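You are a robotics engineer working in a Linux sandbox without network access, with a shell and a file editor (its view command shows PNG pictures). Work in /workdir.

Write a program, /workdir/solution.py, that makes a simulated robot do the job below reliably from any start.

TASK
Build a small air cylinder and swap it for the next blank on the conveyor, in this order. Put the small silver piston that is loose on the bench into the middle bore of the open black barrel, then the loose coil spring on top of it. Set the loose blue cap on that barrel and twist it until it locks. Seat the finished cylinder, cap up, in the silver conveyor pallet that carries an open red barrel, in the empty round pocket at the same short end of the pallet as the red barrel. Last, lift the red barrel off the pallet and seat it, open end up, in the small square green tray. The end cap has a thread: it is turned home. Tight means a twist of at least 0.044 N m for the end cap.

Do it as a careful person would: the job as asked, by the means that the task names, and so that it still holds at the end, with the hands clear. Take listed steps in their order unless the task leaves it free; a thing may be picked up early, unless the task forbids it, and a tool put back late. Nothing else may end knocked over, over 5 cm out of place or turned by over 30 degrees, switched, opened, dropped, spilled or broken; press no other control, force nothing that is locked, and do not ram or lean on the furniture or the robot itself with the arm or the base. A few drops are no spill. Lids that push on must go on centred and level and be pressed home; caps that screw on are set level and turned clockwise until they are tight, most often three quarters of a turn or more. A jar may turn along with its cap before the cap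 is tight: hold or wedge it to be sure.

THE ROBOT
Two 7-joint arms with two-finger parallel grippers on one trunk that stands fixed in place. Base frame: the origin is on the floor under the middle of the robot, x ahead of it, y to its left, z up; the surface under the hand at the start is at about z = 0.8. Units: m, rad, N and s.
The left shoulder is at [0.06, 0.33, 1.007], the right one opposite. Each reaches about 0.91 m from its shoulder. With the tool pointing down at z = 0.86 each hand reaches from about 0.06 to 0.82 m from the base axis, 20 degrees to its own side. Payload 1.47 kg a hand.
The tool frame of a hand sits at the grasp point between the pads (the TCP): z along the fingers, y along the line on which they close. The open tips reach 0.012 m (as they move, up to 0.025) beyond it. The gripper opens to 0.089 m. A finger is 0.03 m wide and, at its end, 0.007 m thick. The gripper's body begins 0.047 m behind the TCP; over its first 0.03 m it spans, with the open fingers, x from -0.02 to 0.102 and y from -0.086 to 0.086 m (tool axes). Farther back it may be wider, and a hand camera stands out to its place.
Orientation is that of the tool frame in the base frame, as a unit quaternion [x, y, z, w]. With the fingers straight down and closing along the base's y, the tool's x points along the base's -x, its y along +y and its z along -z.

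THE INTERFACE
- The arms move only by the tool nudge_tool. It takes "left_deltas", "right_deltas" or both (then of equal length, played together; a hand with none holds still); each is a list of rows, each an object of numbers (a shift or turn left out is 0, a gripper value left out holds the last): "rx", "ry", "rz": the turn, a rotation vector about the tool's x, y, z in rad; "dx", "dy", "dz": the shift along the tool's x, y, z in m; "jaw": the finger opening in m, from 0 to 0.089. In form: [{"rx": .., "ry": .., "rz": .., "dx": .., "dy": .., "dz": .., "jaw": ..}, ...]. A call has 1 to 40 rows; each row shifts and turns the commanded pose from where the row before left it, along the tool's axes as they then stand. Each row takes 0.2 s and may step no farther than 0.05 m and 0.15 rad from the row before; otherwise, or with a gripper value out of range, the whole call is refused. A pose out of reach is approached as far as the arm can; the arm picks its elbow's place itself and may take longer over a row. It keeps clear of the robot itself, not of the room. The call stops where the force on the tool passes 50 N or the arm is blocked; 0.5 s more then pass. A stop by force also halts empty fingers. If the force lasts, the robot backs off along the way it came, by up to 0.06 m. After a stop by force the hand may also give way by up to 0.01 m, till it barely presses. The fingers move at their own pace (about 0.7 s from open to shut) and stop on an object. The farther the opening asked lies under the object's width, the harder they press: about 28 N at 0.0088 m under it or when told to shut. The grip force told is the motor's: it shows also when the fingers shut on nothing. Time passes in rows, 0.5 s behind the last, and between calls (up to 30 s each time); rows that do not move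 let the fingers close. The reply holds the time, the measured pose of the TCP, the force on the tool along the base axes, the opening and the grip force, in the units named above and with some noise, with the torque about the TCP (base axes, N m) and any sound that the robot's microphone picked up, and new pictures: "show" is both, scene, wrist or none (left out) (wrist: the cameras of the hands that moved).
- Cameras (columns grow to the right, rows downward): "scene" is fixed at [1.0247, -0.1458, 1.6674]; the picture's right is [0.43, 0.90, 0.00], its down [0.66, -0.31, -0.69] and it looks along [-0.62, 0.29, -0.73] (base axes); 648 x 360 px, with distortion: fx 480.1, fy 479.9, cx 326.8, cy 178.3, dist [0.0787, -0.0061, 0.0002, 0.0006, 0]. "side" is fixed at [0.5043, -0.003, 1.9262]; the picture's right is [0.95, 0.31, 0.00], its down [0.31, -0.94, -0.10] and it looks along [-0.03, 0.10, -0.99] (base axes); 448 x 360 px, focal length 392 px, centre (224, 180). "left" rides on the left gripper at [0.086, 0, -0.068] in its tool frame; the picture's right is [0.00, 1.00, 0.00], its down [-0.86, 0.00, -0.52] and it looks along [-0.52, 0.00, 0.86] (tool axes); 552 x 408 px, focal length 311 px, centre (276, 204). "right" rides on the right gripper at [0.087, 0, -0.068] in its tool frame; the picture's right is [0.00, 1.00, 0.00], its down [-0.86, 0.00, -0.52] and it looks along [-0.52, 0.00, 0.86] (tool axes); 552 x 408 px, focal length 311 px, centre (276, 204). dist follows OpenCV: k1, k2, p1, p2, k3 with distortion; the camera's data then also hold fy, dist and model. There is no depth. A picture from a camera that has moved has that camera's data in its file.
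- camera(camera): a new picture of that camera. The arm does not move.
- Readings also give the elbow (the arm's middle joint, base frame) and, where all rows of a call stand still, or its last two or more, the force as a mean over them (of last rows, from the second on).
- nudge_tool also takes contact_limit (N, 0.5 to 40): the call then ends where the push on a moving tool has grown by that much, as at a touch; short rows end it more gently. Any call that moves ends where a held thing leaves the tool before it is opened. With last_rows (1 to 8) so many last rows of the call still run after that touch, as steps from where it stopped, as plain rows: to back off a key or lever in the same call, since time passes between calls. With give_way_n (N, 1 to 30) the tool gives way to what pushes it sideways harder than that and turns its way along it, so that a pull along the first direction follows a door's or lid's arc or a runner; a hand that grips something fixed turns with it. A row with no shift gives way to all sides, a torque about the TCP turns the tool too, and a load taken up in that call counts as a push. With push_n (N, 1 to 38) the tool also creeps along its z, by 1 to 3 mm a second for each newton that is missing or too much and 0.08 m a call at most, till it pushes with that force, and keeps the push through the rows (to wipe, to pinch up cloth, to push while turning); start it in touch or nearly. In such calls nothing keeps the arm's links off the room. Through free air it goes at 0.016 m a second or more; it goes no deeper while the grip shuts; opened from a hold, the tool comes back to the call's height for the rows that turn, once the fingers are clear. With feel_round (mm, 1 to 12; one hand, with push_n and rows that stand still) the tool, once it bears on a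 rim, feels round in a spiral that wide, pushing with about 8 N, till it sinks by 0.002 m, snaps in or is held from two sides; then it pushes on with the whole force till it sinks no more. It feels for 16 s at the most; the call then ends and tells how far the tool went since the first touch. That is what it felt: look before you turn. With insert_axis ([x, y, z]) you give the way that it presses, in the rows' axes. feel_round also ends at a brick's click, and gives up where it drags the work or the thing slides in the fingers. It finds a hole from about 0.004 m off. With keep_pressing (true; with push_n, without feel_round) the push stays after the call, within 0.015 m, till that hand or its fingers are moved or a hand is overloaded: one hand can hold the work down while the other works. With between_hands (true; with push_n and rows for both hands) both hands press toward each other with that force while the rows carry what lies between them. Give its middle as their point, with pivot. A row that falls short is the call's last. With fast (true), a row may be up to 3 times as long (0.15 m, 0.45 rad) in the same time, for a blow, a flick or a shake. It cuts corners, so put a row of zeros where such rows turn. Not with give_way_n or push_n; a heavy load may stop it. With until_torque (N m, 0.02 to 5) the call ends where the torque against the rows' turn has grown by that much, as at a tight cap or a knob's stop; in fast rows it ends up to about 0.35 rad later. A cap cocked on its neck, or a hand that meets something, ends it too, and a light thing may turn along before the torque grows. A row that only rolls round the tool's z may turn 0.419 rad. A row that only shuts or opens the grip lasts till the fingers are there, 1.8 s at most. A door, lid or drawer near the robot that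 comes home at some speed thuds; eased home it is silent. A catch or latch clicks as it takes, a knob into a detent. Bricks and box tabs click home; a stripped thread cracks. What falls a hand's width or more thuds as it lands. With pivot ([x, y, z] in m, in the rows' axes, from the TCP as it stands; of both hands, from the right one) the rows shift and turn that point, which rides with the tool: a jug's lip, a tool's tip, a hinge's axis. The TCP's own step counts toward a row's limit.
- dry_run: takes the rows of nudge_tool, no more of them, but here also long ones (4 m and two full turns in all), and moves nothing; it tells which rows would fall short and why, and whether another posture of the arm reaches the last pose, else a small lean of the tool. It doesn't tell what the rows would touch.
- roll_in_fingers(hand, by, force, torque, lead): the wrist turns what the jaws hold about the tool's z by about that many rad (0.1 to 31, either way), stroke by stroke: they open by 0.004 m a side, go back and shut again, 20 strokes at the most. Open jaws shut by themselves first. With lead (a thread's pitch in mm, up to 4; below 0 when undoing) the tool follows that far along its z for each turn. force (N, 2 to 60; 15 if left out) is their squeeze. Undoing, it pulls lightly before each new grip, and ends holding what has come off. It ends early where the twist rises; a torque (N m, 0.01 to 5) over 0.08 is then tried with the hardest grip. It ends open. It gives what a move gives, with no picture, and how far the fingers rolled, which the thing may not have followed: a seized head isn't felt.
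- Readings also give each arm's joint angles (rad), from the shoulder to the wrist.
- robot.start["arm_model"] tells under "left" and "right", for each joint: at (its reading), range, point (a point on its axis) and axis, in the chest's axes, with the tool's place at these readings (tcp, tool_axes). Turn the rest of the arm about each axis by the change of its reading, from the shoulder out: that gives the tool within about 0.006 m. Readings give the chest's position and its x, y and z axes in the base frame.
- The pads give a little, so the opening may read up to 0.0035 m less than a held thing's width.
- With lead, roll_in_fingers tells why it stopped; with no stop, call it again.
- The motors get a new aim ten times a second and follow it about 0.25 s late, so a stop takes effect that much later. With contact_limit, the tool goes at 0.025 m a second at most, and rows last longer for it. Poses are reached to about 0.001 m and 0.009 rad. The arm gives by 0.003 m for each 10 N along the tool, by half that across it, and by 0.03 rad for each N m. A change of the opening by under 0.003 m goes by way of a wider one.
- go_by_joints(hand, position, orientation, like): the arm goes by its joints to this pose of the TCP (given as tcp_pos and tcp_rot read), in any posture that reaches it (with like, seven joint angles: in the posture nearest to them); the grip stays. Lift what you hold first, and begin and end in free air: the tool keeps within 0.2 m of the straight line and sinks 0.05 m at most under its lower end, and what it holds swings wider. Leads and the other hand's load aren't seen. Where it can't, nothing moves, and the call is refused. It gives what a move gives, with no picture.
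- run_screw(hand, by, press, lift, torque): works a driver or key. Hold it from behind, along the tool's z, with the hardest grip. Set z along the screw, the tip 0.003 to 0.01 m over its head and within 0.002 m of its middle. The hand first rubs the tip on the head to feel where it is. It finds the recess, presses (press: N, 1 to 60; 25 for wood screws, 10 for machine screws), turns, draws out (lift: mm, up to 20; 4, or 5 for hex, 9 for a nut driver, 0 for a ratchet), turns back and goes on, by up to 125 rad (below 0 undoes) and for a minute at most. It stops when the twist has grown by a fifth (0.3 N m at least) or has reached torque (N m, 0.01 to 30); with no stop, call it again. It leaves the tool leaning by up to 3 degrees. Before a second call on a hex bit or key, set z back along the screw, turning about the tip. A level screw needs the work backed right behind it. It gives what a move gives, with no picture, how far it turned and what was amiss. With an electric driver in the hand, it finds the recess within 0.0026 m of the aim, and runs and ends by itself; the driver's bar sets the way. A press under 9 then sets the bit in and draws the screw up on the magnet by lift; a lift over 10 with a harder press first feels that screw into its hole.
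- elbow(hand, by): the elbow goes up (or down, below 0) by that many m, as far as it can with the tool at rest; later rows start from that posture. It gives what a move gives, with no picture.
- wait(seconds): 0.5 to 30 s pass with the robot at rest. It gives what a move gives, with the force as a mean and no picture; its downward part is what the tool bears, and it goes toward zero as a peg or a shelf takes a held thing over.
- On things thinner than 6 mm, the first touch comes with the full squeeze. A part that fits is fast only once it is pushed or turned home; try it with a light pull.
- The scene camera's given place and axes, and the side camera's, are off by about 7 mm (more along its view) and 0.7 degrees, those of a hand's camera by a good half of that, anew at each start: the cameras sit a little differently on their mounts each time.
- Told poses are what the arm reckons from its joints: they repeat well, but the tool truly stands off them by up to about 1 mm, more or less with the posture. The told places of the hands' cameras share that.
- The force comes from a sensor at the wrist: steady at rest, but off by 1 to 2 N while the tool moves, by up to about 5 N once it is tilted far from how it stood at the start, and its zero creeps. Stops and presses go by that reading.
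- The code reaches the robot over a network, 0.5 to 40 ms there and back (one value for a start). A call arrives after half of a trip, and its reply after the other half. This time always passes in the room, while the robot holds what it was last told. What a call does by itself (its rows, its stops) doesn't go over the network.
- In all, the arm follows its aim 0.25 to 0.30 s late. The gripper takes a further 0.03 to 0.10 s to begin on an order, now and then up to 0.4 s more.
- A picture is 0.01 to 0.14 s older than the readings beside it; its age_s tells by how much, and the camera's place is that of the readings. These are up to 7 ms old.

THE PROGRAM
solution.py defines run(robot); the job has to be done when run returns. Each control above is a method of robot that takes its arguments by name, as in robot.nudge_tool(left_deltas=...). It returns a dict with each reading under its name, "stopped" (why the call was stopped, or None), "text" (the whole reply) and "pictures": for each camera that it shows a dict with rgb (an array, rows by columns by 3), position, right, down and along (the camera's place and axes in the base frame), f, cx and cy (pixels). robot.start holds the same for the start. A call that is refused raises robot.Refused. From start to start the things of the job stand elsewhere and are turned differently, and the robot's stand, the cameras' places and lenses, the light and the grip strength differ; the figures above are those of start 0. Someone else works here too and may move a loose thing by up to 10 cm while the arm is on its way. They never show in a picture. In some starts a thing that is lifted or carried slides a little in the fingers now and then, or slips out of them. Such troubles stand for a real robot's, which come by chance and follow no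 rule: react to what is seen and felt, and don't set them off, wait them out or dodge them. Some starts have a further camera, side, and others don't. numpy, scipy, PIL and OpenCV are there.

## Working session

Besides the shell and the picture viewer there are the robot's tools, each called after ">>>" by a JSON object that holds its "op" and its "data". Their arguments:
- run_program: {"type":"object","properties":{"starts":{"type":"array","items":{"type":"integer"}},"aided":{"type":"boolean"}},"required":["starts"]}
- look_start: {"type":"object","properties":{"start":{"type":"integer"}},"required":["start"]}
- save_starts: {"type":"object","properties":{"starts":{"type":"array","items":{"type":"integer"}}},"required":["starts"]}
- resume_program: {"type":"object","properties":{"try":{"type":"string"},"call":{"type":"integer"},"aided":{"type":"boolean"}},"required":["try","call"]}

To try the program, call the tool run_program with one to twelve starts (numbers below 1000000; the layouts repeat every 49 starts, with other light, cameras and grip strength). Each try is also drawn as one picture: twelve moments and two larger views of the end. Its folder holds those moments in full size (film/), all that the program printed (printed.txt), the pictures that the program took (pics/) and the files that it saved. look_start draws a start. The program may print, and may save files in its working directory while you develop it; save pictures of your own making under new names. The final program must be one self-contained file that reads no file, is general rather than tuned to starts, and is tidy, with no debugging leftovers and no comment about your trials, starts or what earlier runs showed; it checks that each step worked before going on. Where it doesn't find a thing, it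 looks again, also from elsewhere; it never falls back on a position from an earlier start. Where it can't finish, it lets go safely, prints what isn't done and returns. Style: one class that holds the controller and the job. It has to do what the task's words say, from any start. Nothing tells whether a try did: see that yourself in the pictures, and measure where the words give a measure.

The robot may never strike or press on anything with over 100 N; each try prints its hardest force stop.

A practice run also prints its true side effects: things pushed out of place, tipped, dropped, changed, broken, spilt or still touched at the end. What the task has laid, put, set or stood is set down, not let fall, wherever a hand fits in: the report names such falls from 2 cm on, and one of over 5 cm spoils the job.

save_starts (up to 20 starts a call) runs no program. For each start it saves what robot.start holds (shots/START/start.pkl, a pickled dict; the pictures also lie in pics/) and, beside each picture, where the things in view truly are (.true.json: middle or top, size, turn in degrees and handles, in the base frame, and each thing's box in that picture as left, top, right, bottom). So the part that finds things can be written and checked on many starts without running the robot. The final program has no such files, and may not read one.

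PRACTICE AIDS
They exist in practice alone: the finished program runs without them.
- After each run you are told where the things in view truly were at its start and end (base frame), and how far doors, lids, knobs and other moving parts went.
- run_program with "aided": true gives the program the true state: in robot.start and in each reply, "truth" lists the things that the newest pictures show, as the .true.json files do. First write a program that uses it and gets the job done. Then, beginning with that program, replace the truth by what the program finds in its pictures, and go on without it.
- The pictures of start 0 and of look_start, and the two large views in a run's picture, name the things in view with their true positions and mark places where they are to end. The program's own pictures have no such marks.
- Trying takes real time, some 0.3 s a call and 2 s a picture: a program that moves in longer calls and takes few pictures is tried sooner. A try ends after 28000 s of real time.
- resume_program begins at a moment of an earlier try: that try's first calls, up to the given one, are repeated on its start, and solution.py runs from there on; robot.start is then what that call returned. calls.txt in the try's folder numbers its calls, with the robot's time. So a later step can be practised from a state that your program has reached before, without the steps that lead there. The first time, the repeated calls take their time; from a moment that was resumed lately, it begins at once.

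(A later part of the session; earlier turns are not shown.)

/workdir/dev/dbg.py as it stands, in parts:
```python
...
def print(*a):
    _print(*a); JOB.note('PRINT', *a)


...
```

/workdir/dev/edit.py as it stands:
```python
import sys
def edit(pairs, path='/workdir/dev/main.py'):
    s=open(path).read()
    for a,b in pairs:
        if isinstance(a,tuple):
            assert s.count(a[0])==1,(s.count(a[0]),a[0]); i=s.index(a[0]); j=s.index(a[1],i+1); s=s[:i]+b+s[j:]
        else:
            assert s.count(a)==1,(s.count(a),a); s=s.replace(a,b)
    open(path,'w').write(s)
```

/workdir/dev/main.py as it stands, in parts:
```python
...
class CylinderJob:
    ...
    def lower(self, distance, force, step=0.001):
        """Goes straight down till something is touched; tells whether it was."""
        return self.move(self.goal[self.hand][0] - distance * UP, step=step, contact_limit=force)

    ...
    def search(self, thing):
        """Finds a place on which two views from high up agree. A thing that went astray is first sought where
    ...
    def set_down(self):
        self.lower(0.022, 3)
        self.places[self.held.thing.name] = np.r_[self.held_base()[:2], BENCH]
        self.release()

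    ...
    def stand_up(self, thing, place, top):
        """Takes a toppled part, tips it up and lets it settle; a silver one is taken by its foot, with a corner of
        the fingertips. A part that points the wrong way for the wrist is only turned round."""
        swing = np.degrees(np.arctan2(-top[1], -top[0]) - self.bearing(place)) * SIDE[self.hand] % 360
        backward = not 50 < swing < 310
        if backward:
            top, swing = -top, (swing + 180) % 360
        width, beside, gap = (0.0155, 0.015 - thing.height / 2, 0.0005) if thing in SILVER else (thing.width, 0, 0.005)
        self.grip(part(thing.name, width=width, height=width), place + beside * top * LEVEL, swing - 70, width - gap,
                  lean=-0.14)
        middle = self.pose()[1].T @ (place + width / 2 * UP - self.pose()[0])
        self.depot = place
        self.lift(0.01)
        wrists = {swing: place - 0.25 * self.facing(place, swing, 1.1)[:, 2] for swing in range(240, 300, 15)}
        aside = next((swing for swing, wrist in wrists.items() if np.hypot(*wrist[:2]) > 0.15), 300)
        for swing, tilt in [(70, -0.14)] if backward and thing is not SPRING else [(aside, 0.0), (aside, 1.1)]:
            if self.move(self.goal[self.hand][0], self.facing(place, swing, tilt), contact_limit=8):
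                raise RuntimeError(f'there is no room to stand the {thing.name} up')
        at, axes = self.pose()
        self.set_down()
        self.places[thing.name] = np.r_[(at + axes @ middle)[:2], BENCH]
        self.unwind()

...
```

```bash
cd /workdir; awk '/def stand_up/{p=1} /def bring/{p=0} p' dev/main_v9.py; grep -n -A3 -B3 '^ *\(49[0-9]\|50[0-9]\)\.' runs/042_start58/say.txt | cut -c1-200 | head -40; grep -A2 'stand up piston' runs/042_start0/say.txt | cut -c1-200; grep 'top ' runs/042_start*/say.txt
```

```text
    def stand_up(self, thing, place, top):
        """Takes a toppled part by its foot with a corner of the fingertips, tips it up and lets it settle.
        A piston that points the wrong way for the wrist is only turned round."""
        swing = np.degrees(np.arctan2(-top[1], -top[0]) - self.bearing(place)) * SIDE[self.hand] % 360
        backward = not 50 < swing < 310
        if backward:
            top, swing = -top, (swing + 180) % 360
        self.grip(part(thing.name, width=0.0155, height=0.016), place + (0.015 - thing.height / 2) * top * LEVEL,
                  swing - 70, 0.015, lean=-0.14)
        self.depot = place
        self.lift(0.01)
        wrists = {swing: place - 0.25 * self.facing(place, swing, 1.1)[:, 2] for swing in range(240, 300, 15)}
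        aside = next((swing for swing, wrist in wrists.items() if np.hypot(*wrist[:2]) > 0.15), 300)
        for swing, tilt in [(70, -0.14)] if backward and thing is PISTON else [(aside, 0.0), (aside, 1.1)]:
            if self.move(self.goal[self.hand][0], self.facing(place, swing, tilt), contact_limit=8):
                raise RuntimeError(f'there is no room to stand the {thing.name} up')
        self.set_down()
        self.places[thing.name] = np.r_[self.pose()[0][:2], BENCH]
        self.unwind()

130- 479.3 look 68 identify<locate<pick call 307
131- 479.3    located piston [ 0.3453 -0.3569  0.8   ] [('relief', 0.0), ('piston', 0.35), ('spring', 0.23)] off [0.3 0.1] tilt 0
132- 489.6 PICKED piston call 311 right [0.3448, -0.3575, 0.8419] F [-0.3, 0.4, -0.5] jaw 0.008 28.2 
133: 495.7 PRINT Trouble: a pose is out of reach.
134: 495.7 STEP call 316 right
135: 495.7    overview of [ 0.3453 -0.3569  0.8   ] 60
136: 502.9 msg call 318 right [0.322, -0.3061, 1.0698] F [0.0, 0.3, -0.2] jaw 0.0884 0.0 
137: 502.9     ['heard: thud']
138: 502.9       NOW small piston [0.42, -0.382, 0.811] tilt 0 was [0.345, -0.357, 0.811]
139: 502.9 look 69 overview<search<locate call 319
140: 502.9    overview of [ 0.4198 -0.3815  0.8   ] 150
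141: 506.8 look 70 overview<search<locate call 321
142: 506.8    found piston [ 0.4192 -0.3826  0.8   ] off [-0.8 -0.6] tilt 0
143- 511.3 look 71 identify<locate call 324
144- 516.4 look 72 identify<locate call 328
145- 520.0 look 73 identify<locate call 332
 158.7    stand up piston [ 0.4467 -0.2002  0.8   ] 95.0 off [-0.3  0.8] tilt 102 yaw -170.0
 175.7 set down call 117 right [0.446, -0.1962, 0.8373] F [-1.3, 0.9, -1.3] jaw 0.0153 25.1 
 179.2    PECK piston True z 15.9 drift [ 464. -212.] F [-0.6, 1.1, -0.6] call 118
--
 282.4    stand up piston [ 0.4474 -0.1925  0.8   ] 180.0 off [-0.6 -0.5] tilt 103 yaw -94.0
 292.1    located piston None [('relief', 0.02), ('piston', 0.12), ('spring', 0.11), ('lying', 0.45)]
 292.1 PRINT Trouble: the fingers met something on the way to the piston.
--
 320.5    stand up piston [ 0.4467 -0.1926  0.8   ] 175.0 off [-1.3 -0.6] tilt 103 yaw -94.0
 329.7    located piston None [('relief', 0.018), ('piston', 0.12), ('spring', 0.14), ('lying', 0.4)]
 329.7 PRINT Trouble: the fingers met something on the way to the piston.
--
 373.7    stand up piston [ 0.4934 -0.1328  0.8   ] 110.0 off [45.4 59.2] tilt 103 yaw -94.0
 377.2    located piston None [('relief', 0.034), ('piston', 0.22), ('spring', 0.31), ('lying', 0.44)]
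 377.2 PRINT Trouble: the fingers met something on the way to the piston.
runs/042_start0/say.txt:  31.4    top 0.1283
runs/042_start0/say.txt:  38.7    top 0.2283
runs/042_start51/say.txt:  32.0    top -0.1717
runs/042_start51/say.txt:  39.2    top 0.0283
runs/042_start58/say.txt:  36.0    top 0.1283
runs/042_start58/say.txt:  43.4    top 0.1283
```

```bash
cd /workdir/dev; cat > /tmp/e.py <<'EOF'
from edit import edit
edit([("(0.0155, 0.015 - thing.height / 2, 0.0005)","(0.0155, 0.015 - thing.height / 2, 0.0015)")],'main.py')
EOF
PYTHONPATH=. python /tmp/e.py; cat main.py dbg.py e13.py > ../solution.py; python -m py_compile ../solution.py
```

```text
(no output)
```

>>> {"op": "run_program", "data": {"starts": [0,51,72], "aided": true}}

```text
start 0: the program ran to its end; ended at 643 s after 414 calls; force stops 0; side effects: none; picture: runs/043_start0/film.png
truly, at the start (base frame, m): small piston middle [0.444, -0.192, 0.811], turned 26.0 degrees; barrel black top [0.367, -0.074, 0.802], turned -153.0 degrees; coil spring middle [0.277, -0.046, 0.808], turned -3.0 degrees; narrow-bore barrel middle [0.367, -0.074, 0.812], turned -116.0 degrees; pallet 07 front left pocket top [0.711, 0.274, 0.965], turned -90.0 degrees; wide-bore barrel middle [0.711, 0.208, 0.977], turned -80.0 degrees; green sample tray top [0.518, -0.033, 0.804], turned 141.0 degrees; end cap middle [0.319, -0.2, 0.804], turned -90.0 degrees; relay module middle [0.489, -0.125, 0.821], turned -78.0 degrees; green sample tray middle [0.518, -0.033, 0.805], turned 141.0 degrees
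truly, at the end (base frame, m): 
truly, parts that move: left data plug front screw turns from 0 (shut) to 720 (open) degrees: 0 at the start, 0 to 0 on the way, 0 at the end; breaker box door turns from 0 (shut) to 100 (open) degrees: 0 at the start, 0 to 0 on the way, 0 at the end; circuit breaker turns from 0 (shut) to 50 (open) degrees: 50 at the start, 50 to 50 on the way, 50 at the end; belt start button slides from 0 (shut) to 3 (open) mm: -0 at the start, -0 to -0 on the way, -0 at the end; right data plug front screw turns from 0 (shut) to 720 (open) degrees: 0 at the start, 0 to 0 on the way, 0 at the end; main switch turns from 0 (shut) to 90 (open) degrees: 90 at the start, 90 to 90 on the way, 90 at the end; belt stop button slides from 0 (shut) to 3 (open) mm: -0 at the start, -0 to -0 on the way, -0 at the end; right data plug back screw turns from 0 (shut) to 720 (open) degrees: 0 at the start, 0 to 0 on the way, 0 at the end
Trouble: that is the spring, not the piston.
Trouble: the piston had toppled.
Trouble: the piston had toppled.
Trouble: the piston had toppled.
Trouble: the spring had toppled.
Trouble: the spring had toppled.

start 51: the program ran to its end; ended at 657 s after 432 calls; force stops 0; side effects: none; picture: runs/043_start51/film.png
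truly, at the start (base frame, m): small piston middle [0.439, 0.017, 0.811], turned 80.0 degrees; barrel black top [0.416, -0.062, 0.802], turned 36.0 degrees; coil spring middle [0.336, -0.036, 0.808], turned -86.0 degrees; narrow-bore barrel middle [0.416, -0.062, 0.812], turned 73.0 degrees; pallet 07 front left pocket top [0.711, 0.274, 0.965], turned -90.0 degrees; wide-bore barrel middle [0.711, 0.208, 0.977], turned -80.0 degrees; green sample tray top [0.553, -0.208, 0.804], turned -36.0 degrees
truly, at the end (base frame, m): small piston middle [0.46, 0.015, 0.811], turned 161.0 degrees; barrel black top [0.416, -0.062, 0.802], turned 36.0 degrees; coil spring middle [0.363, -0.03, 0.808], turned 24.0 degrees; narrow-bore barrel middle [0.416, -0.062, 0.812], turned 73.0 degrees; pallet 07 front left pocket top [0.711, 0.274, 0.965], turned -90.0 degrees; wide-bore barrel middle [0.711, 0.208, 0.977], turned -80.0 degrees; green sample tray top [0.553, -0.208, 0.804], turned -36.0 degrees; end cap middle [0.389, -0.2, 0.804], turned -90.0 degrees; relay module middle [0.559, -0.125, 0.821], turned -78.0 degrees; green sample tray middle [0.553, -0.208, 0.805], turned -36.0 degrees; breaker box door middle [0.261, -0.083, 0.65], turned to 0.0 degrees (shut 0.0, open 100.0); left data plug middle [0.714, 0.011, 0.856], turned -90.0 degrees; right data plug front screw middle [0.703, -0.345, 0.864], turned to 0.0 degrees (shut 0.0, open 720.0); belt start button middle [0.555, -0.445, 0.854], slid to -0.0 (shut 0.0, open 0.003); right data plug middle [0.727, -0.345, 0.856], turned -90.0 degrees; left data cable middle [0.76, 0.008, 0.651]
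truly, parts that move: breaker box door turns from 0 (shut) to 100 (open) degrees: 0 at the start, 0 to 0 on the way, 0 at the end; left data plug front screw turns from 0 (shut) to 720 (open) degrees: 0 at the start, 0 to 0 on the way, 0 at the end; belt start button slides from 0 (shut) to 3 (open) mm: -0 at the start, -0 to -0 on the way, -0 at the end; right data plug front screw turns from 0 (shut) to 720 (open) degrees: 0 at the start, 0 to 0 on the way, 0 at the end; main switch turns from 0 (shut) to 90 (open) degrees: 90 at the start, 90 to 90 on the way, 90 at the end; left data plug back screw turns from 0 (shut) to 720 (open) degrees: 0 at the start, 0 to 0 on the way, 0 at the end
Trouble: that is the spring, not the piston.
Trouble: the piston had toppled.
Trouble: the piston had toppled.
Trouble: the piston had toppled.
Trouble: the piston is not where it was seen.
Trouble: the spring had toppled.
Trouble: the spring had toppled.

start 72: the program ran to its end; ended at 1079 s after 712 calls; force stops 0; side effects: none; picture: runs/043_start72/film.png
truly, at the start (base frame, m): small piston middle [0.388, -0.245, 0.811], turned 144.0 degrees; barrel black top [0.272, 0.023, 0.802], turned 55.0 degrees; coil spring middle [0.343, -0.056, 0.808], turned 100.0 degrees; narrow-bore barrel middle [0.272, 0.023, 0.812], turned 92.0 degrees; pallet 07 front left pocket top [0.711, 0.274, 0.965], turned -90.0 degrees; wide-bore barrel middle [0.711, 0.208, 0.977], turned -80.0 degrees; green sample tray top [0.528, -0.121, 0.804], turned 2.0 degrees; end cap middle [0.43, -0.11, 0.804], turned -90.0 degrees; green sample tray middle [0.528, -0.121, 0.805], turned 2.0 degrees
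truly, at the end (base frame, m): small piston middle [0.415, -0.261, 0.811], turned 32.0 degrees; barrel black top [0.271, 0.028, 0.802], turned 56.0 degrees; coil spring middle [0.321, -0.033, 0.808], turned 46.0 degrees; narrow-bore barrel middle [0.271, 0.028, 0.812], turned 93.0 degrees; pallet 07 front left pocket top [0.711, 0.274, 0.965], turned -90.0 degrees; wide-bore barrel middle [0.711, 0.208, 0.977], turned -80.0 degrees; green sample tray top [0.528, -0.121, 0.804], turned 2.0 degrees; end cap middle [0.43, -0.11, 0.804], turned -90.0 degrees; green sample tray middle [0.528, -0.121, 0.805], turned 2.0 degrees
truly, parts that move: circuit breaker turns from 0 (shut) to 50 (open) degrees: 50 at the start, 50 to 50 on the way, 50 at the end; breaker box door turns from 0 (shut) to 100 (open) degrees: 0 at the start, 0 to 0 on the way, 0 at the end; left data plug front screw turns from 0 (shut) to 720 (open) degrees: 0 at the start, 0 to 0 on the way, 0 at the end; belt start button slides from 0 (shut) to 3 (open) mm: -0 at the start, -0 to -0 on the way, -0 at the end; right data plug front screw turns from 0 (shut) to 720 (open) degrees: 0 at the start, 0 to 0 on the way, 0 at the end; right data plug back screw turns from 0 (shut) to 720 (open) degrees: 0 at the start, 0 to 0 on the way, 0 at the end; belt stop button slides from 0 (shut) to 3 (open) mm: -0 at the start, -0 to -0 on the way, -0 at the end; main switch turns from 0 (shut) to 90 (open) degrees: 90 at the start, 90 to 90 on the way, 90 at the end
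Trouble: that is the spring, not the piston.
Trouble: the piston is not where it was seen.
Trouble: the piston is not where it was seen.
Trouble: the piston had toppled.
Trouble: the piston had toppled.
Trouble: the piston had toppled.
Trouble: the spring had toppled.
Trouble: the spring had toppled.
Trouble: the spring is not where it was seen.
Trouble: the spring had toppled.
Trouble: the spring slipped out of the fingers.
Trouble: the spring had toppled.
Trouble: the spring had toppled.
Trouble: the spring had toppled.
Trouble: the spring is not where it was seen.
Trouble: the spring had toppled.
Trouble: the spring is not where it was seen.
Trouble: the spring had toppled.
```

```bash
cd /workdir; for s in 0 51 72; do echo "== $s"; grep 'TOPPL\|RESULT\|stand up\|NOW \|STOP\|msg\|Error\|PRINT' runs/043_start$s/say.txt | cut -c1-130; done
```

```text
== 0
  58.0 PRINT Trouble: that is the spring, not the piston.
 133.3 TOPPLED piston 270
 135.5       NOW small piston [0.447, -0.198, 0.806] tilt 102 was [0.444, -0.192, 0.811]
 158.2    stand up piston [ 0.4465 -0.1981  0.8   ] 100.0 off [-0.5 -0.1] tilt 102 yaw -167.0
 187.7 PRINT Trouble: the piston had toppled.
 191.2       NOW small piston [0.452, -0.199, 0.811] tilt 0 was [0.447, -0.198, 0.806]
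 204.3 RESULT True
 256.7 TOPPLED piston 210
 258.9       NOW small piston [0.455, -0.194, 0.806] tilt 102 was [0.452, -0.199, 0.811]
 281.4    stand up piston [ 0.4538 -0.194   0.8   ] 160.0 off [-1.2 -0. ] tilt 102 yaw -108.0
 306.9 PRINT Trouble: the piston had toppled.
 310.4       NOW small piston [0.46, -0.198, 0.806] tilt 102 was [0.455, -0.194, 0.806]
 324.8    stand up piston [ 0.4601 -0.1978  0.8   ] -50.0 off [0.1 0.2] tilt 102 yaw 42.0
 354.3 PRINT Trouble: the piston had toppled.
 359.5       NOW small piston [0.467, -0.204, 0.811] tilt 0 was [0.46, -0.198, 0.806]
 372.5 RESULT True
 445.1 TOPPLED spring 240
 448.2       NOW coil spring [0.292, -0.049, 0.808] tilt 90 was [0.277, -0.046, 0.808]
 470.0    stand up spring [ 0.2917 -0.0491  0.8   ] 170.0 off [-0.3 -0.1] tilt 90 yaw -96.0
 501.3 PRINT Trouble: the spring had toppled.
 504.1       NOW coil spring [0.291, -0.053, 0.808] tilt 0 was [0.292, -0.049, 0.808]
 518.5 RESULT True
 569.6 TOPPLED spring 200
 571.6       NOW coil spring [0.288, -0.038, 0.808] tilt 90 was [0.291, -0.053, 0.808]
 595.2    stand up spring [ 0.2896 -0.0377  0.8   ] 45.0 off [1.6 0.3] tilt 90 yaw 124.0
 626.0 PRINT Trouble: the spring had toppled.
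 643.2 RESULT True
== 51
  55.9 PRINT Trouble: that is the spring, not the piston.
 132.7 TOPPLED piston 270
 134.8       NOW small piston [0.444, 0.01, 0.806] tilt 102 was [0.439, 0.017, 0.811]
 157.2    stand up piston [0.4421 0.0094 0.8   ] 145.0 off [-1.9 -0.6] tilt 102 yaw -129.0
 186.2 PRINT Trouble: the piston had toppled.
 189.5       NOW small piston [0.446, 0.011, 0.811] tilt 0 was [0.444, 0.01, 0.806]
 202.3 RESULT True
 254.6 TOPPLED piston 210
 256.9       NOW small piston [0.447, 0.018, 0.806] tilt 103 was [0.446, 0.011, 0.811]
 280.6    stand up piston [0.4459 0.0175 0.8   ] -155.0 off [-1.1 -0.5] tilt 103 yaw -77.0
 304.8 PRINT Trouble: the piston had toppled.
 307.9       NOW small piston [0.454, 0.019, 0.806] tilt 103 was [0.447, 0.018, 0.806]
 320.8    stand up piston [0.4532 0.019  0.8   ] -30.0 off [-0.8  0. ] tilt 103 yaw 52.0
 349.6 PRINT Trouble: the piston had toppled.
 355.5       NOW small piston [0.46, 0.015, 0.811] tilt 0 was [0.454, 0.019, 0.806]
 368.2 PRINT Trouble: the piston is not where it was seen.
 394.4 RESULT True
 465.2 TOPPLED spring 240
 467.4       NOW coil spring [0.35, -0.038, 0.808] tilt 90 was [0.336, -0.036, 0.808]
 488.7    stand up spring [ 0.3473 -0.0383  0.8   ] 165.0 off [-2.7 -0.3] tilt 90 yaw 74.0
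 518.7 PRINT Trouble: the spring had toppled.
 521.6       NOW coil spring [0.35, -0.042, 0.808] tilt 0 was [0.35, -0.038, 0.808]
 535.6 RESULT True
 586.4 TOPPLED spring 200
 589.6       NOW coil spring [0.347, -0.028, 0.808] tilt 90 was [0.35, -0.042, 0.808]
 610.5    stand up spring [ 0.3461 -0.0279  0.8   ] 30.0 off [-0.9  0.1] tilt 90 yaw 116.0
 641.2 PRINT Trouble: the spring had toppled.
 644.1       NOW coil spring [0.363, -0.03, 0.808] tilt 180 was [0.347, -0.028, 0.808]
 656.8 RESULT True
== 72
  56.6 PRINT Trouble: that is the spring, not the piston.
  86.7 PRINT Trouble: the piston is not where it was seen.
 142.4 PRINT Trouble: the piston is not where it was seen.
 223.1 TOPPLED piston 270
 225.4       NOW small piston [0.392, -0.254, 0.806] tilt 102 was [0.388, -0.245, 0.811]
 247.4    stand up piston [ 0.3914 -0.2535  0.8   ] 90.0 off [-0.6  0.5] tilt 102 yaw -20.0
 276.8 PRINT Trouble: the piston had toppled.
 280.4       NOW small piston [0.399, -0.258, 0.811] tilt 0 was [0.392, -0.254, 0.806]
 294.2 RESULT True
 344.8 TOPPLED piston 210
 347.0       NOW small piston [0.399, -0.246, 0.806] tilt 102 was [0.399, -0.258, 0.811]
 370.3    stand up piston [ 0.3983 -0.2453  0.8   ] 150.0 off [-0.7  0.7] tilt 102 yaw -115.0
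 396.0 PRINT Trouble: the piston had toppled.
 399.5       NOW small piston [0.405, -0.251, 0.806] tilt 102 was [0.399, -0.246, 0.806]
 412.2    stand up piston [ 0.4048 -0.2506  0.8   ] -55.0 off [-0.2  0.4] tilt 102 yaw 38.0
 441.6 PRINT Trouble: the piston had toppled.
 445.8       NOW small piston [0.415, -0.261, 0.811] tilt 0 was [0.405, -0.251, 0.806]
 459.6 RESULT True
 528.3 TOPPLED spring 240
 530.0       NOW coil spring [0.356, -0.059, 0.808] tilt 90 was [0.343, -0.056, 0.808]
 550.9    stand up spring [ 0.3544 -0.059   0.8   ] 165.0 off [-1.6  0. ] tilt 90 yaw -103.0
 578.7 PRINT Trouble: the spring had toppled.
 581.5       NOW coil spring [0.344, -0.054, 0.808] tilt 90 was [0.356, -0.059, 0.808]
 595.3    stand up spring [ 0.348  -0.0574  0.8   ] 145.0 off [ 4.  -3.4] tilt 90 yaw 55.0
 622.9 PRINT Trouble: the spring had toppled.
 626.2       NOW coil spring [0.333, -0.046, 0.808] tilt 90 was [0.344, -0.054, 0.808]
 639.0 PRINT Trouble: the spring is not where it was seen.
 665.6    stand up spring [ 0.3325 -0.0459  0.8   ] 145.0 off [-0.5  0.1] tilt 90 yaw -127.0
 695.2 PRINT Trouble: the spring had toppled.
 698.1       NOW coil spring [0.336, -0.045, 0.808] tilt 0 was [0.333, -0.046, 0.808]
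 710.9 RESULT True
 740.4 STOP call 489 right [0.3425, -0.0562, 0.8522] F [-0.7, 0.0, -0.2] jaw 0.0036 0.0 stopped in row 12 (right hand): the held t
 740.4 PRINT Trouble: the spring slipped out of the fingers.
 746.0       NOW coil spring [0.344, -0.04, 0.808] tilt 90 was [0.336, -0.045, 0.808]
 766.7    stand up spring [ 0.3431 -0.0388  0.8   ] 85.0 off [-0.9  1.2] tilt 90 yaw -6.0
 793.5 PRINT Trouble: the spring had toppled.
 796.7       NOW coil spring [0.336, -0.027, 0.808] tilt 90 was [0.344, -0.04, 0.808]
 810.5    stand up spring [ 0.3461 -0.0313  0.8   ] 155.0 off [10.1 -4.3] tilt 90 yaw -120.0
 838.6 PRINT Trouble: the spring had toppled.
 841.3       NOW coil spring [0.341, -0.029, 0.808] tilt 0 was [0.336, -0.027, 0.808]
 889.6 TOPPLED spring 200
 891.5       NOW coil spring [0.355, -0.05, 0.808] tilt 90 was [0.341, -0.029, 0.808]
 912.4    stand up spring [ 0.355  -0.0512  0.8   ] 30.0 off [-0.  -1.2] tilt 90 yaw 116.0
 939.6 PRINT Trouble: the spring had toppled.
 942.5       NOW coil spring [0.347, -0.041, 0.808] tilt 90 was [0.355, -0.05, 0.808]
 956.2 PRINT Trouble: the spring is not where it was seen.
 980.7    stand up spring [ 0.3468 -0.0412  0.8   ] 150.0 off [-0.2 -0.2] tilt 90 yaw 69.0
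1008.2 PRINT Trouble: the spring had toppled.
1010.9       NOW coil spring [0.32, -0.029, 0.808] tilt 90 was [0.347, -0.041, 0.808]
1023.6 PRINT Trouble: the spring is not where it was seen.
1048.6    stand up spring [ 0.3189 -0.0282  0.8   ] 155.0 off [-1.1  0.8] tilt 90 yaw -116.0
1078.7 PRINT Trouble: the spring had toppled.
1078.7 RESULT False
```

```bash
cd /workdir; for s in 0 51 72; do echo "== $s"; grep -A2 'stand up spring' runs/043_start$s/say.txt | grep -v '^--' | cut -c1-150; done; grep -A2 'stand up spring' runs/042_start58/say.txt | cut -c1-150 | tail -3
```

```text
== 0
 470.0    stand up spring [ 0.2917 -0.0491  0.8   ] 170.0 off [-0.3 -0.1] tilt 90 yaw -96.0
 487.0 set down call 309 right [0.2855, -0.0468, 0.838] F [-0.5, 0.3, -0.6] jaw 0.0153 24.3 
 490.9    PECK spring True z 16.0 drift [305.4 -63.3] F [-0.7, 0.8, -0.7] call 310
 595.2    stand up spring [ 0.2896 -0.0377  0.8   ] 45.0 off [1.6 0.3] tilt 90 yaw 124.0
 611.4 set down call 385 right [0.2947, -0.0322, 0.8399] F [-1.0, 0.9, -1.6] jaw 0.0153 27.9 
 615.6    PECK spring True z 15.1 drift [317.1 -49.3] F [-0.8, 0.9, -1.2] call 386
== 51
 488.7    stand up spring [ 0.3473 -0.0383  0.8   ] 165.0 off [-2.7 -0.3] tilt 90 yaw 74.0
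 504.9 set down call 328 right [0.3399, -0.0365, 0.8392] F [-0.4, 0.7, -0.1] jaw 0.0152 28.1 
 508.5    PECK spring True z 15.8 drift [361.  -49.7] F [-0.4, 1.0, 0.5] call 329
 610.5    stand up spring [ 0.3461 -0.0279  0.8   ] 30.0 off [-0.9  0.1] tilt 90 yaw 116.0
 627.3 set down call 404 right [0.3525, -0.0247, 0.8385] F [-0.6, 0.4, -0.2] jaw 0.0152 27.9 
 631.0    PECK spring True z 15.6 drift [375.1 -36.8] F [-0.6, 0.8, 0.5] call 405
== 72
 550.9    stand up spring [ 0.3544 -0.059   0.8   ] 165.0 off [-1.6  0. ] tilt 90 yaw -103.0
 567.1 set down call 373 right [0.3467, -0.0564, 0.8387] F [0.7, 0.2, 1.3] jaw 0.0151 26.7 
 568.3    PECK spring True z 26.7 drift [368.1 -70.5] F [0.8, 0.4, 1.9] call 374
 595.3    stand up spring [ 0.348  -0.0574  0.8   ] 145.0 off [ 4.  -3.4] tilt 90 yaw 55.0
 611.1 set down call 399 right [0.3422, -0.0528, 0.8391] F [0.7, 0.2, 1.6] jaw 0.0151 26.5 
 612.6    PECK spring True z 27.2 drift [365.2 -66.5] F [0.7, 0.6, 1.5] call 400
 665.6    stand up spring [ 0.3325 -0.0459  0.8   ] 145.0 off [-0.5  0.1] tilt 90 yaw -127.0
 681.2 set down call 446 right [0.3269, -0.0412, 0.8388] F [1.1, 0.0, 1.9] jaw 0.0151 26.5 
 684.9    PECK spring True z 15.4 drift [349.7 -53.5] F [0.7, -0.1, 2.2] call 447
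 766.7    stand up spring [ 0.3431 -0.0388  0.8   ] 85.0 off [-0.9  1.2] tilt 90 yaw -6.0
 782.0 set down call 516 right [0.3432, -0.031, 0.8391] F [0.5, 0.1, 1.7] jaw 0.0151 26.6 
 783.2    PECK spring True z 28.3 drift [366.3 -44.8] F [0.8, 0.2, 2.1] call 517
 810.5    stand up spring [ 0.3461 -0.0313  0.8   ] 155.0 off [10.1 -4.3] tilt 90 yaw -120.0
 827.0 set down call 542 right [0.3392, -0.0271, 0.8388] F [0.6, -0.2, 1.6] jaw 0.0151 26.9 
 828.4    PECK spring True z 27.1 drift [362.8 -40.8] F [0.6, 0.0, 2.6] call 543
 912.4    stand up spring [ 0.355  -0.0512  0.8   ] 30.0 off [-0.  -1.2] tilt 90 yaw 116.0
 928.2 set down call 600 right [0.362, -0.0463, 0.8381] F [0.4, 0.0, 1.7] jaw 0.0151 23.9 
 929.4    PECK spring True z 26.0 drift [384.5 -59.5] F [0.6, -0.1, 2.6] call 601
 980.7    stand up spring [ 0.3468 -0.0412  0.8   ] 150.0 off [-0.2 -0.2] tilt 90 yaw 69.0
 997.0 set down call 647 right [0.3401, -0.0369, 0.8377] F [0.5, -0.1, 2.1] jaw 0.0151 25.2 
 998.0    PECK spring True z 27.3 drift [362.7 -50.4] F [0.3, 0.1, 2.6] call 648
1048.6    stand up spring [ 0.3189 -0.0282  0.8   ] 155.0 off [-1.1  0.8] tilt 90 yaw -116.0
1064.8 set down call 693 right [0.312, -0.025, 0.8386] F [0.5, 0.1, 1.8] jaw 0.0151 27.0 
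1068.3    PECK spring True z 15.7 drift [331.8 -42.4] F [0.7, 0.3, 2.3] call 694
1549.5    stand up spring [ 0.4762 -0.2671  0.8   ] 135.0 off [ 0.2 -1.1] tilt 90 yaw -143.0
1566.6 set down call 961 right [0.4707, -0.2618, 0.8375] F [0.0, 0.0, 0.1] jaw 0.0152 27.9 
1570.3    PECK spring True z 15.8 drift [ 486.8 -281.7] F [-0.1, 0.8, 1.6] call 962
```

```bash
cd /workdir; python - <<'EOF'
import glob,re,collections
H=collections.defaultdict(list); tops=[]
for f in sorted(glob.glob('runs/03[0-7]*/say.txt')+glob.glob('runs/04[01]*/say.txt')):
    prev=''
    for l in open(f):
        m=re.search(r'PECK (.*) (True|False) z (\S+)',l)
        if m and m.group(2)=='True':
            H[m.group(1)+(' setdown' if 'set down' in prev else '')].append((float(m.group(3)),f.split('/')[1]))
        if '  top ' in l: tops.append((float(l.split()[-1]),f.split('/')[1]))
        if 'SLIDE' not in l and ' look ' not in l: prev=l
for k,v in H.items():
    c=collections.Counter(int(round(z)) for z,_ in v); print(k,sorted(c.items()))
print(sorted(collections.Counter(int(round(t)) if abs(t)<1e3 else -99 for t,_ in tops).items()))
print([t for t in tops if t[0]>4.5])
EOF
grep -h -m3 -o 'stopped.*' runs/043_start72/say.txt | head; sed -n 372,376p runs/043_start72/calls.txt
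```

```text
piston [(16, 2), (17, 10), (18, 50), (19, 11), (22, 6), (23, 47), (24, 1), (32, 26), (33, 18)]
spring [(17, 2), (18, 40), (19, 26), (20, 4), (21, 1), (22, 5), (23, 43), (24, 4)]
cap [(20, 2), (21, 11), (22, 45), (23, 8), (24, 39), (25, 117), (26, 17)]
cylinder [(8, 1), (13, 3), (14, 2), (18, 4), (19, 9), (21, 1), (164, 1), (165, 41), (166, 20), (167, 3), (168, 2), (169, 3), (170, 1), (171, 5), (172, 46), (173, 13), (174, 2), (175, 1), (177, 1), (179, 4), (180, 8)]
red barrel [(3, 1), (4, 51), (5, 12), (6, 4), (8, 1), (9, 1), (10, 1), (11, 14), (12, 2), (13, 4), (14, 5), (18, 5), (19, 3), (20, 2), (21, 4)]
red barrel setdown [(-1, 1), (0, 4), (2, 2), (3, 1), (4, 1), (13, 2), (14, 4), (17, 1), (18, 4), (19, 1)]
cylinder setdown [(0, 19), (2, 2), (5, 1), (8, 1), (14, 7), (15, 3), (18, 1), (19, 1)]
spring setdown [(16, 1)]
piston setdown [(10, 1), (11, 1)]
[(-99, 3), (-3, 1), (-2, 9), (-1, 44), (0, 304), (1, 224), (2, 52), (3, 17), (4, 50), (5, 2)]
[(4.6364, '032_start28'), (4.7364, '034_start35')]
stopped in row 12 (right hand): the held thing left the tool; the commanded pose is now the measured one
372 550.9 s nudge_tool
373 550.9 s camera
374 553.2 s nudge_tool
375 556.9 s nudge_tool
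376 558.5 s nudge_tool
```

```bash
cd /workdir; grep -c 'PECK piston True z 3[23]' runs/0[34]*/say.txt | grep -v ':0'; grep -c 'PECK cylinder True z 1[78][79]\|PECK cylinder True z 180' runs/0[34]*/say.txt | grep -v ':0';  grep -h -B1 'PECK cylinder True z [5-8]\.' runs/0[34]*/say.txt | cut -c1-150
```

```text
runs/034_start35/say.txt:22
runs/035_start50/say.txt:22
runs/030_start21/say.txt:12
 576.9 look 70 lower<set_down<put_down call 422
 576.9    PECK cylinder True z 7.9 drift [  79.9 -462.3] F [-0.3, 0.3, -0.2] call 422 true-believed [-0.4 -0.5 -7.4] tilt 0
--
 678.1 set down call 404 right [0.4285, -0.0632, 0.8493] F [-0.2, 0.2, -0.1] jaw 0.0399 21.0 
 680.6    PECK cylinder True z 8.1 drift [5.5 3.8] F [-0.3, 0.1, 0.3] call 405
```

```bash
cd /workdir/dev; cat > /tmp/e.py <<'EOF'
from edit import edit
edit([("        self.lower(0.022, 3)\n","        self.lower(0.022, 5)\n")],'main.py')
EOF
PYTHONPATH=. python /tmp/e.py; cp main.py main_v10.py; cat main.py dbg.py > ../solution.py; python -m py_compile ../solution.py
```

```text
(no output)
```

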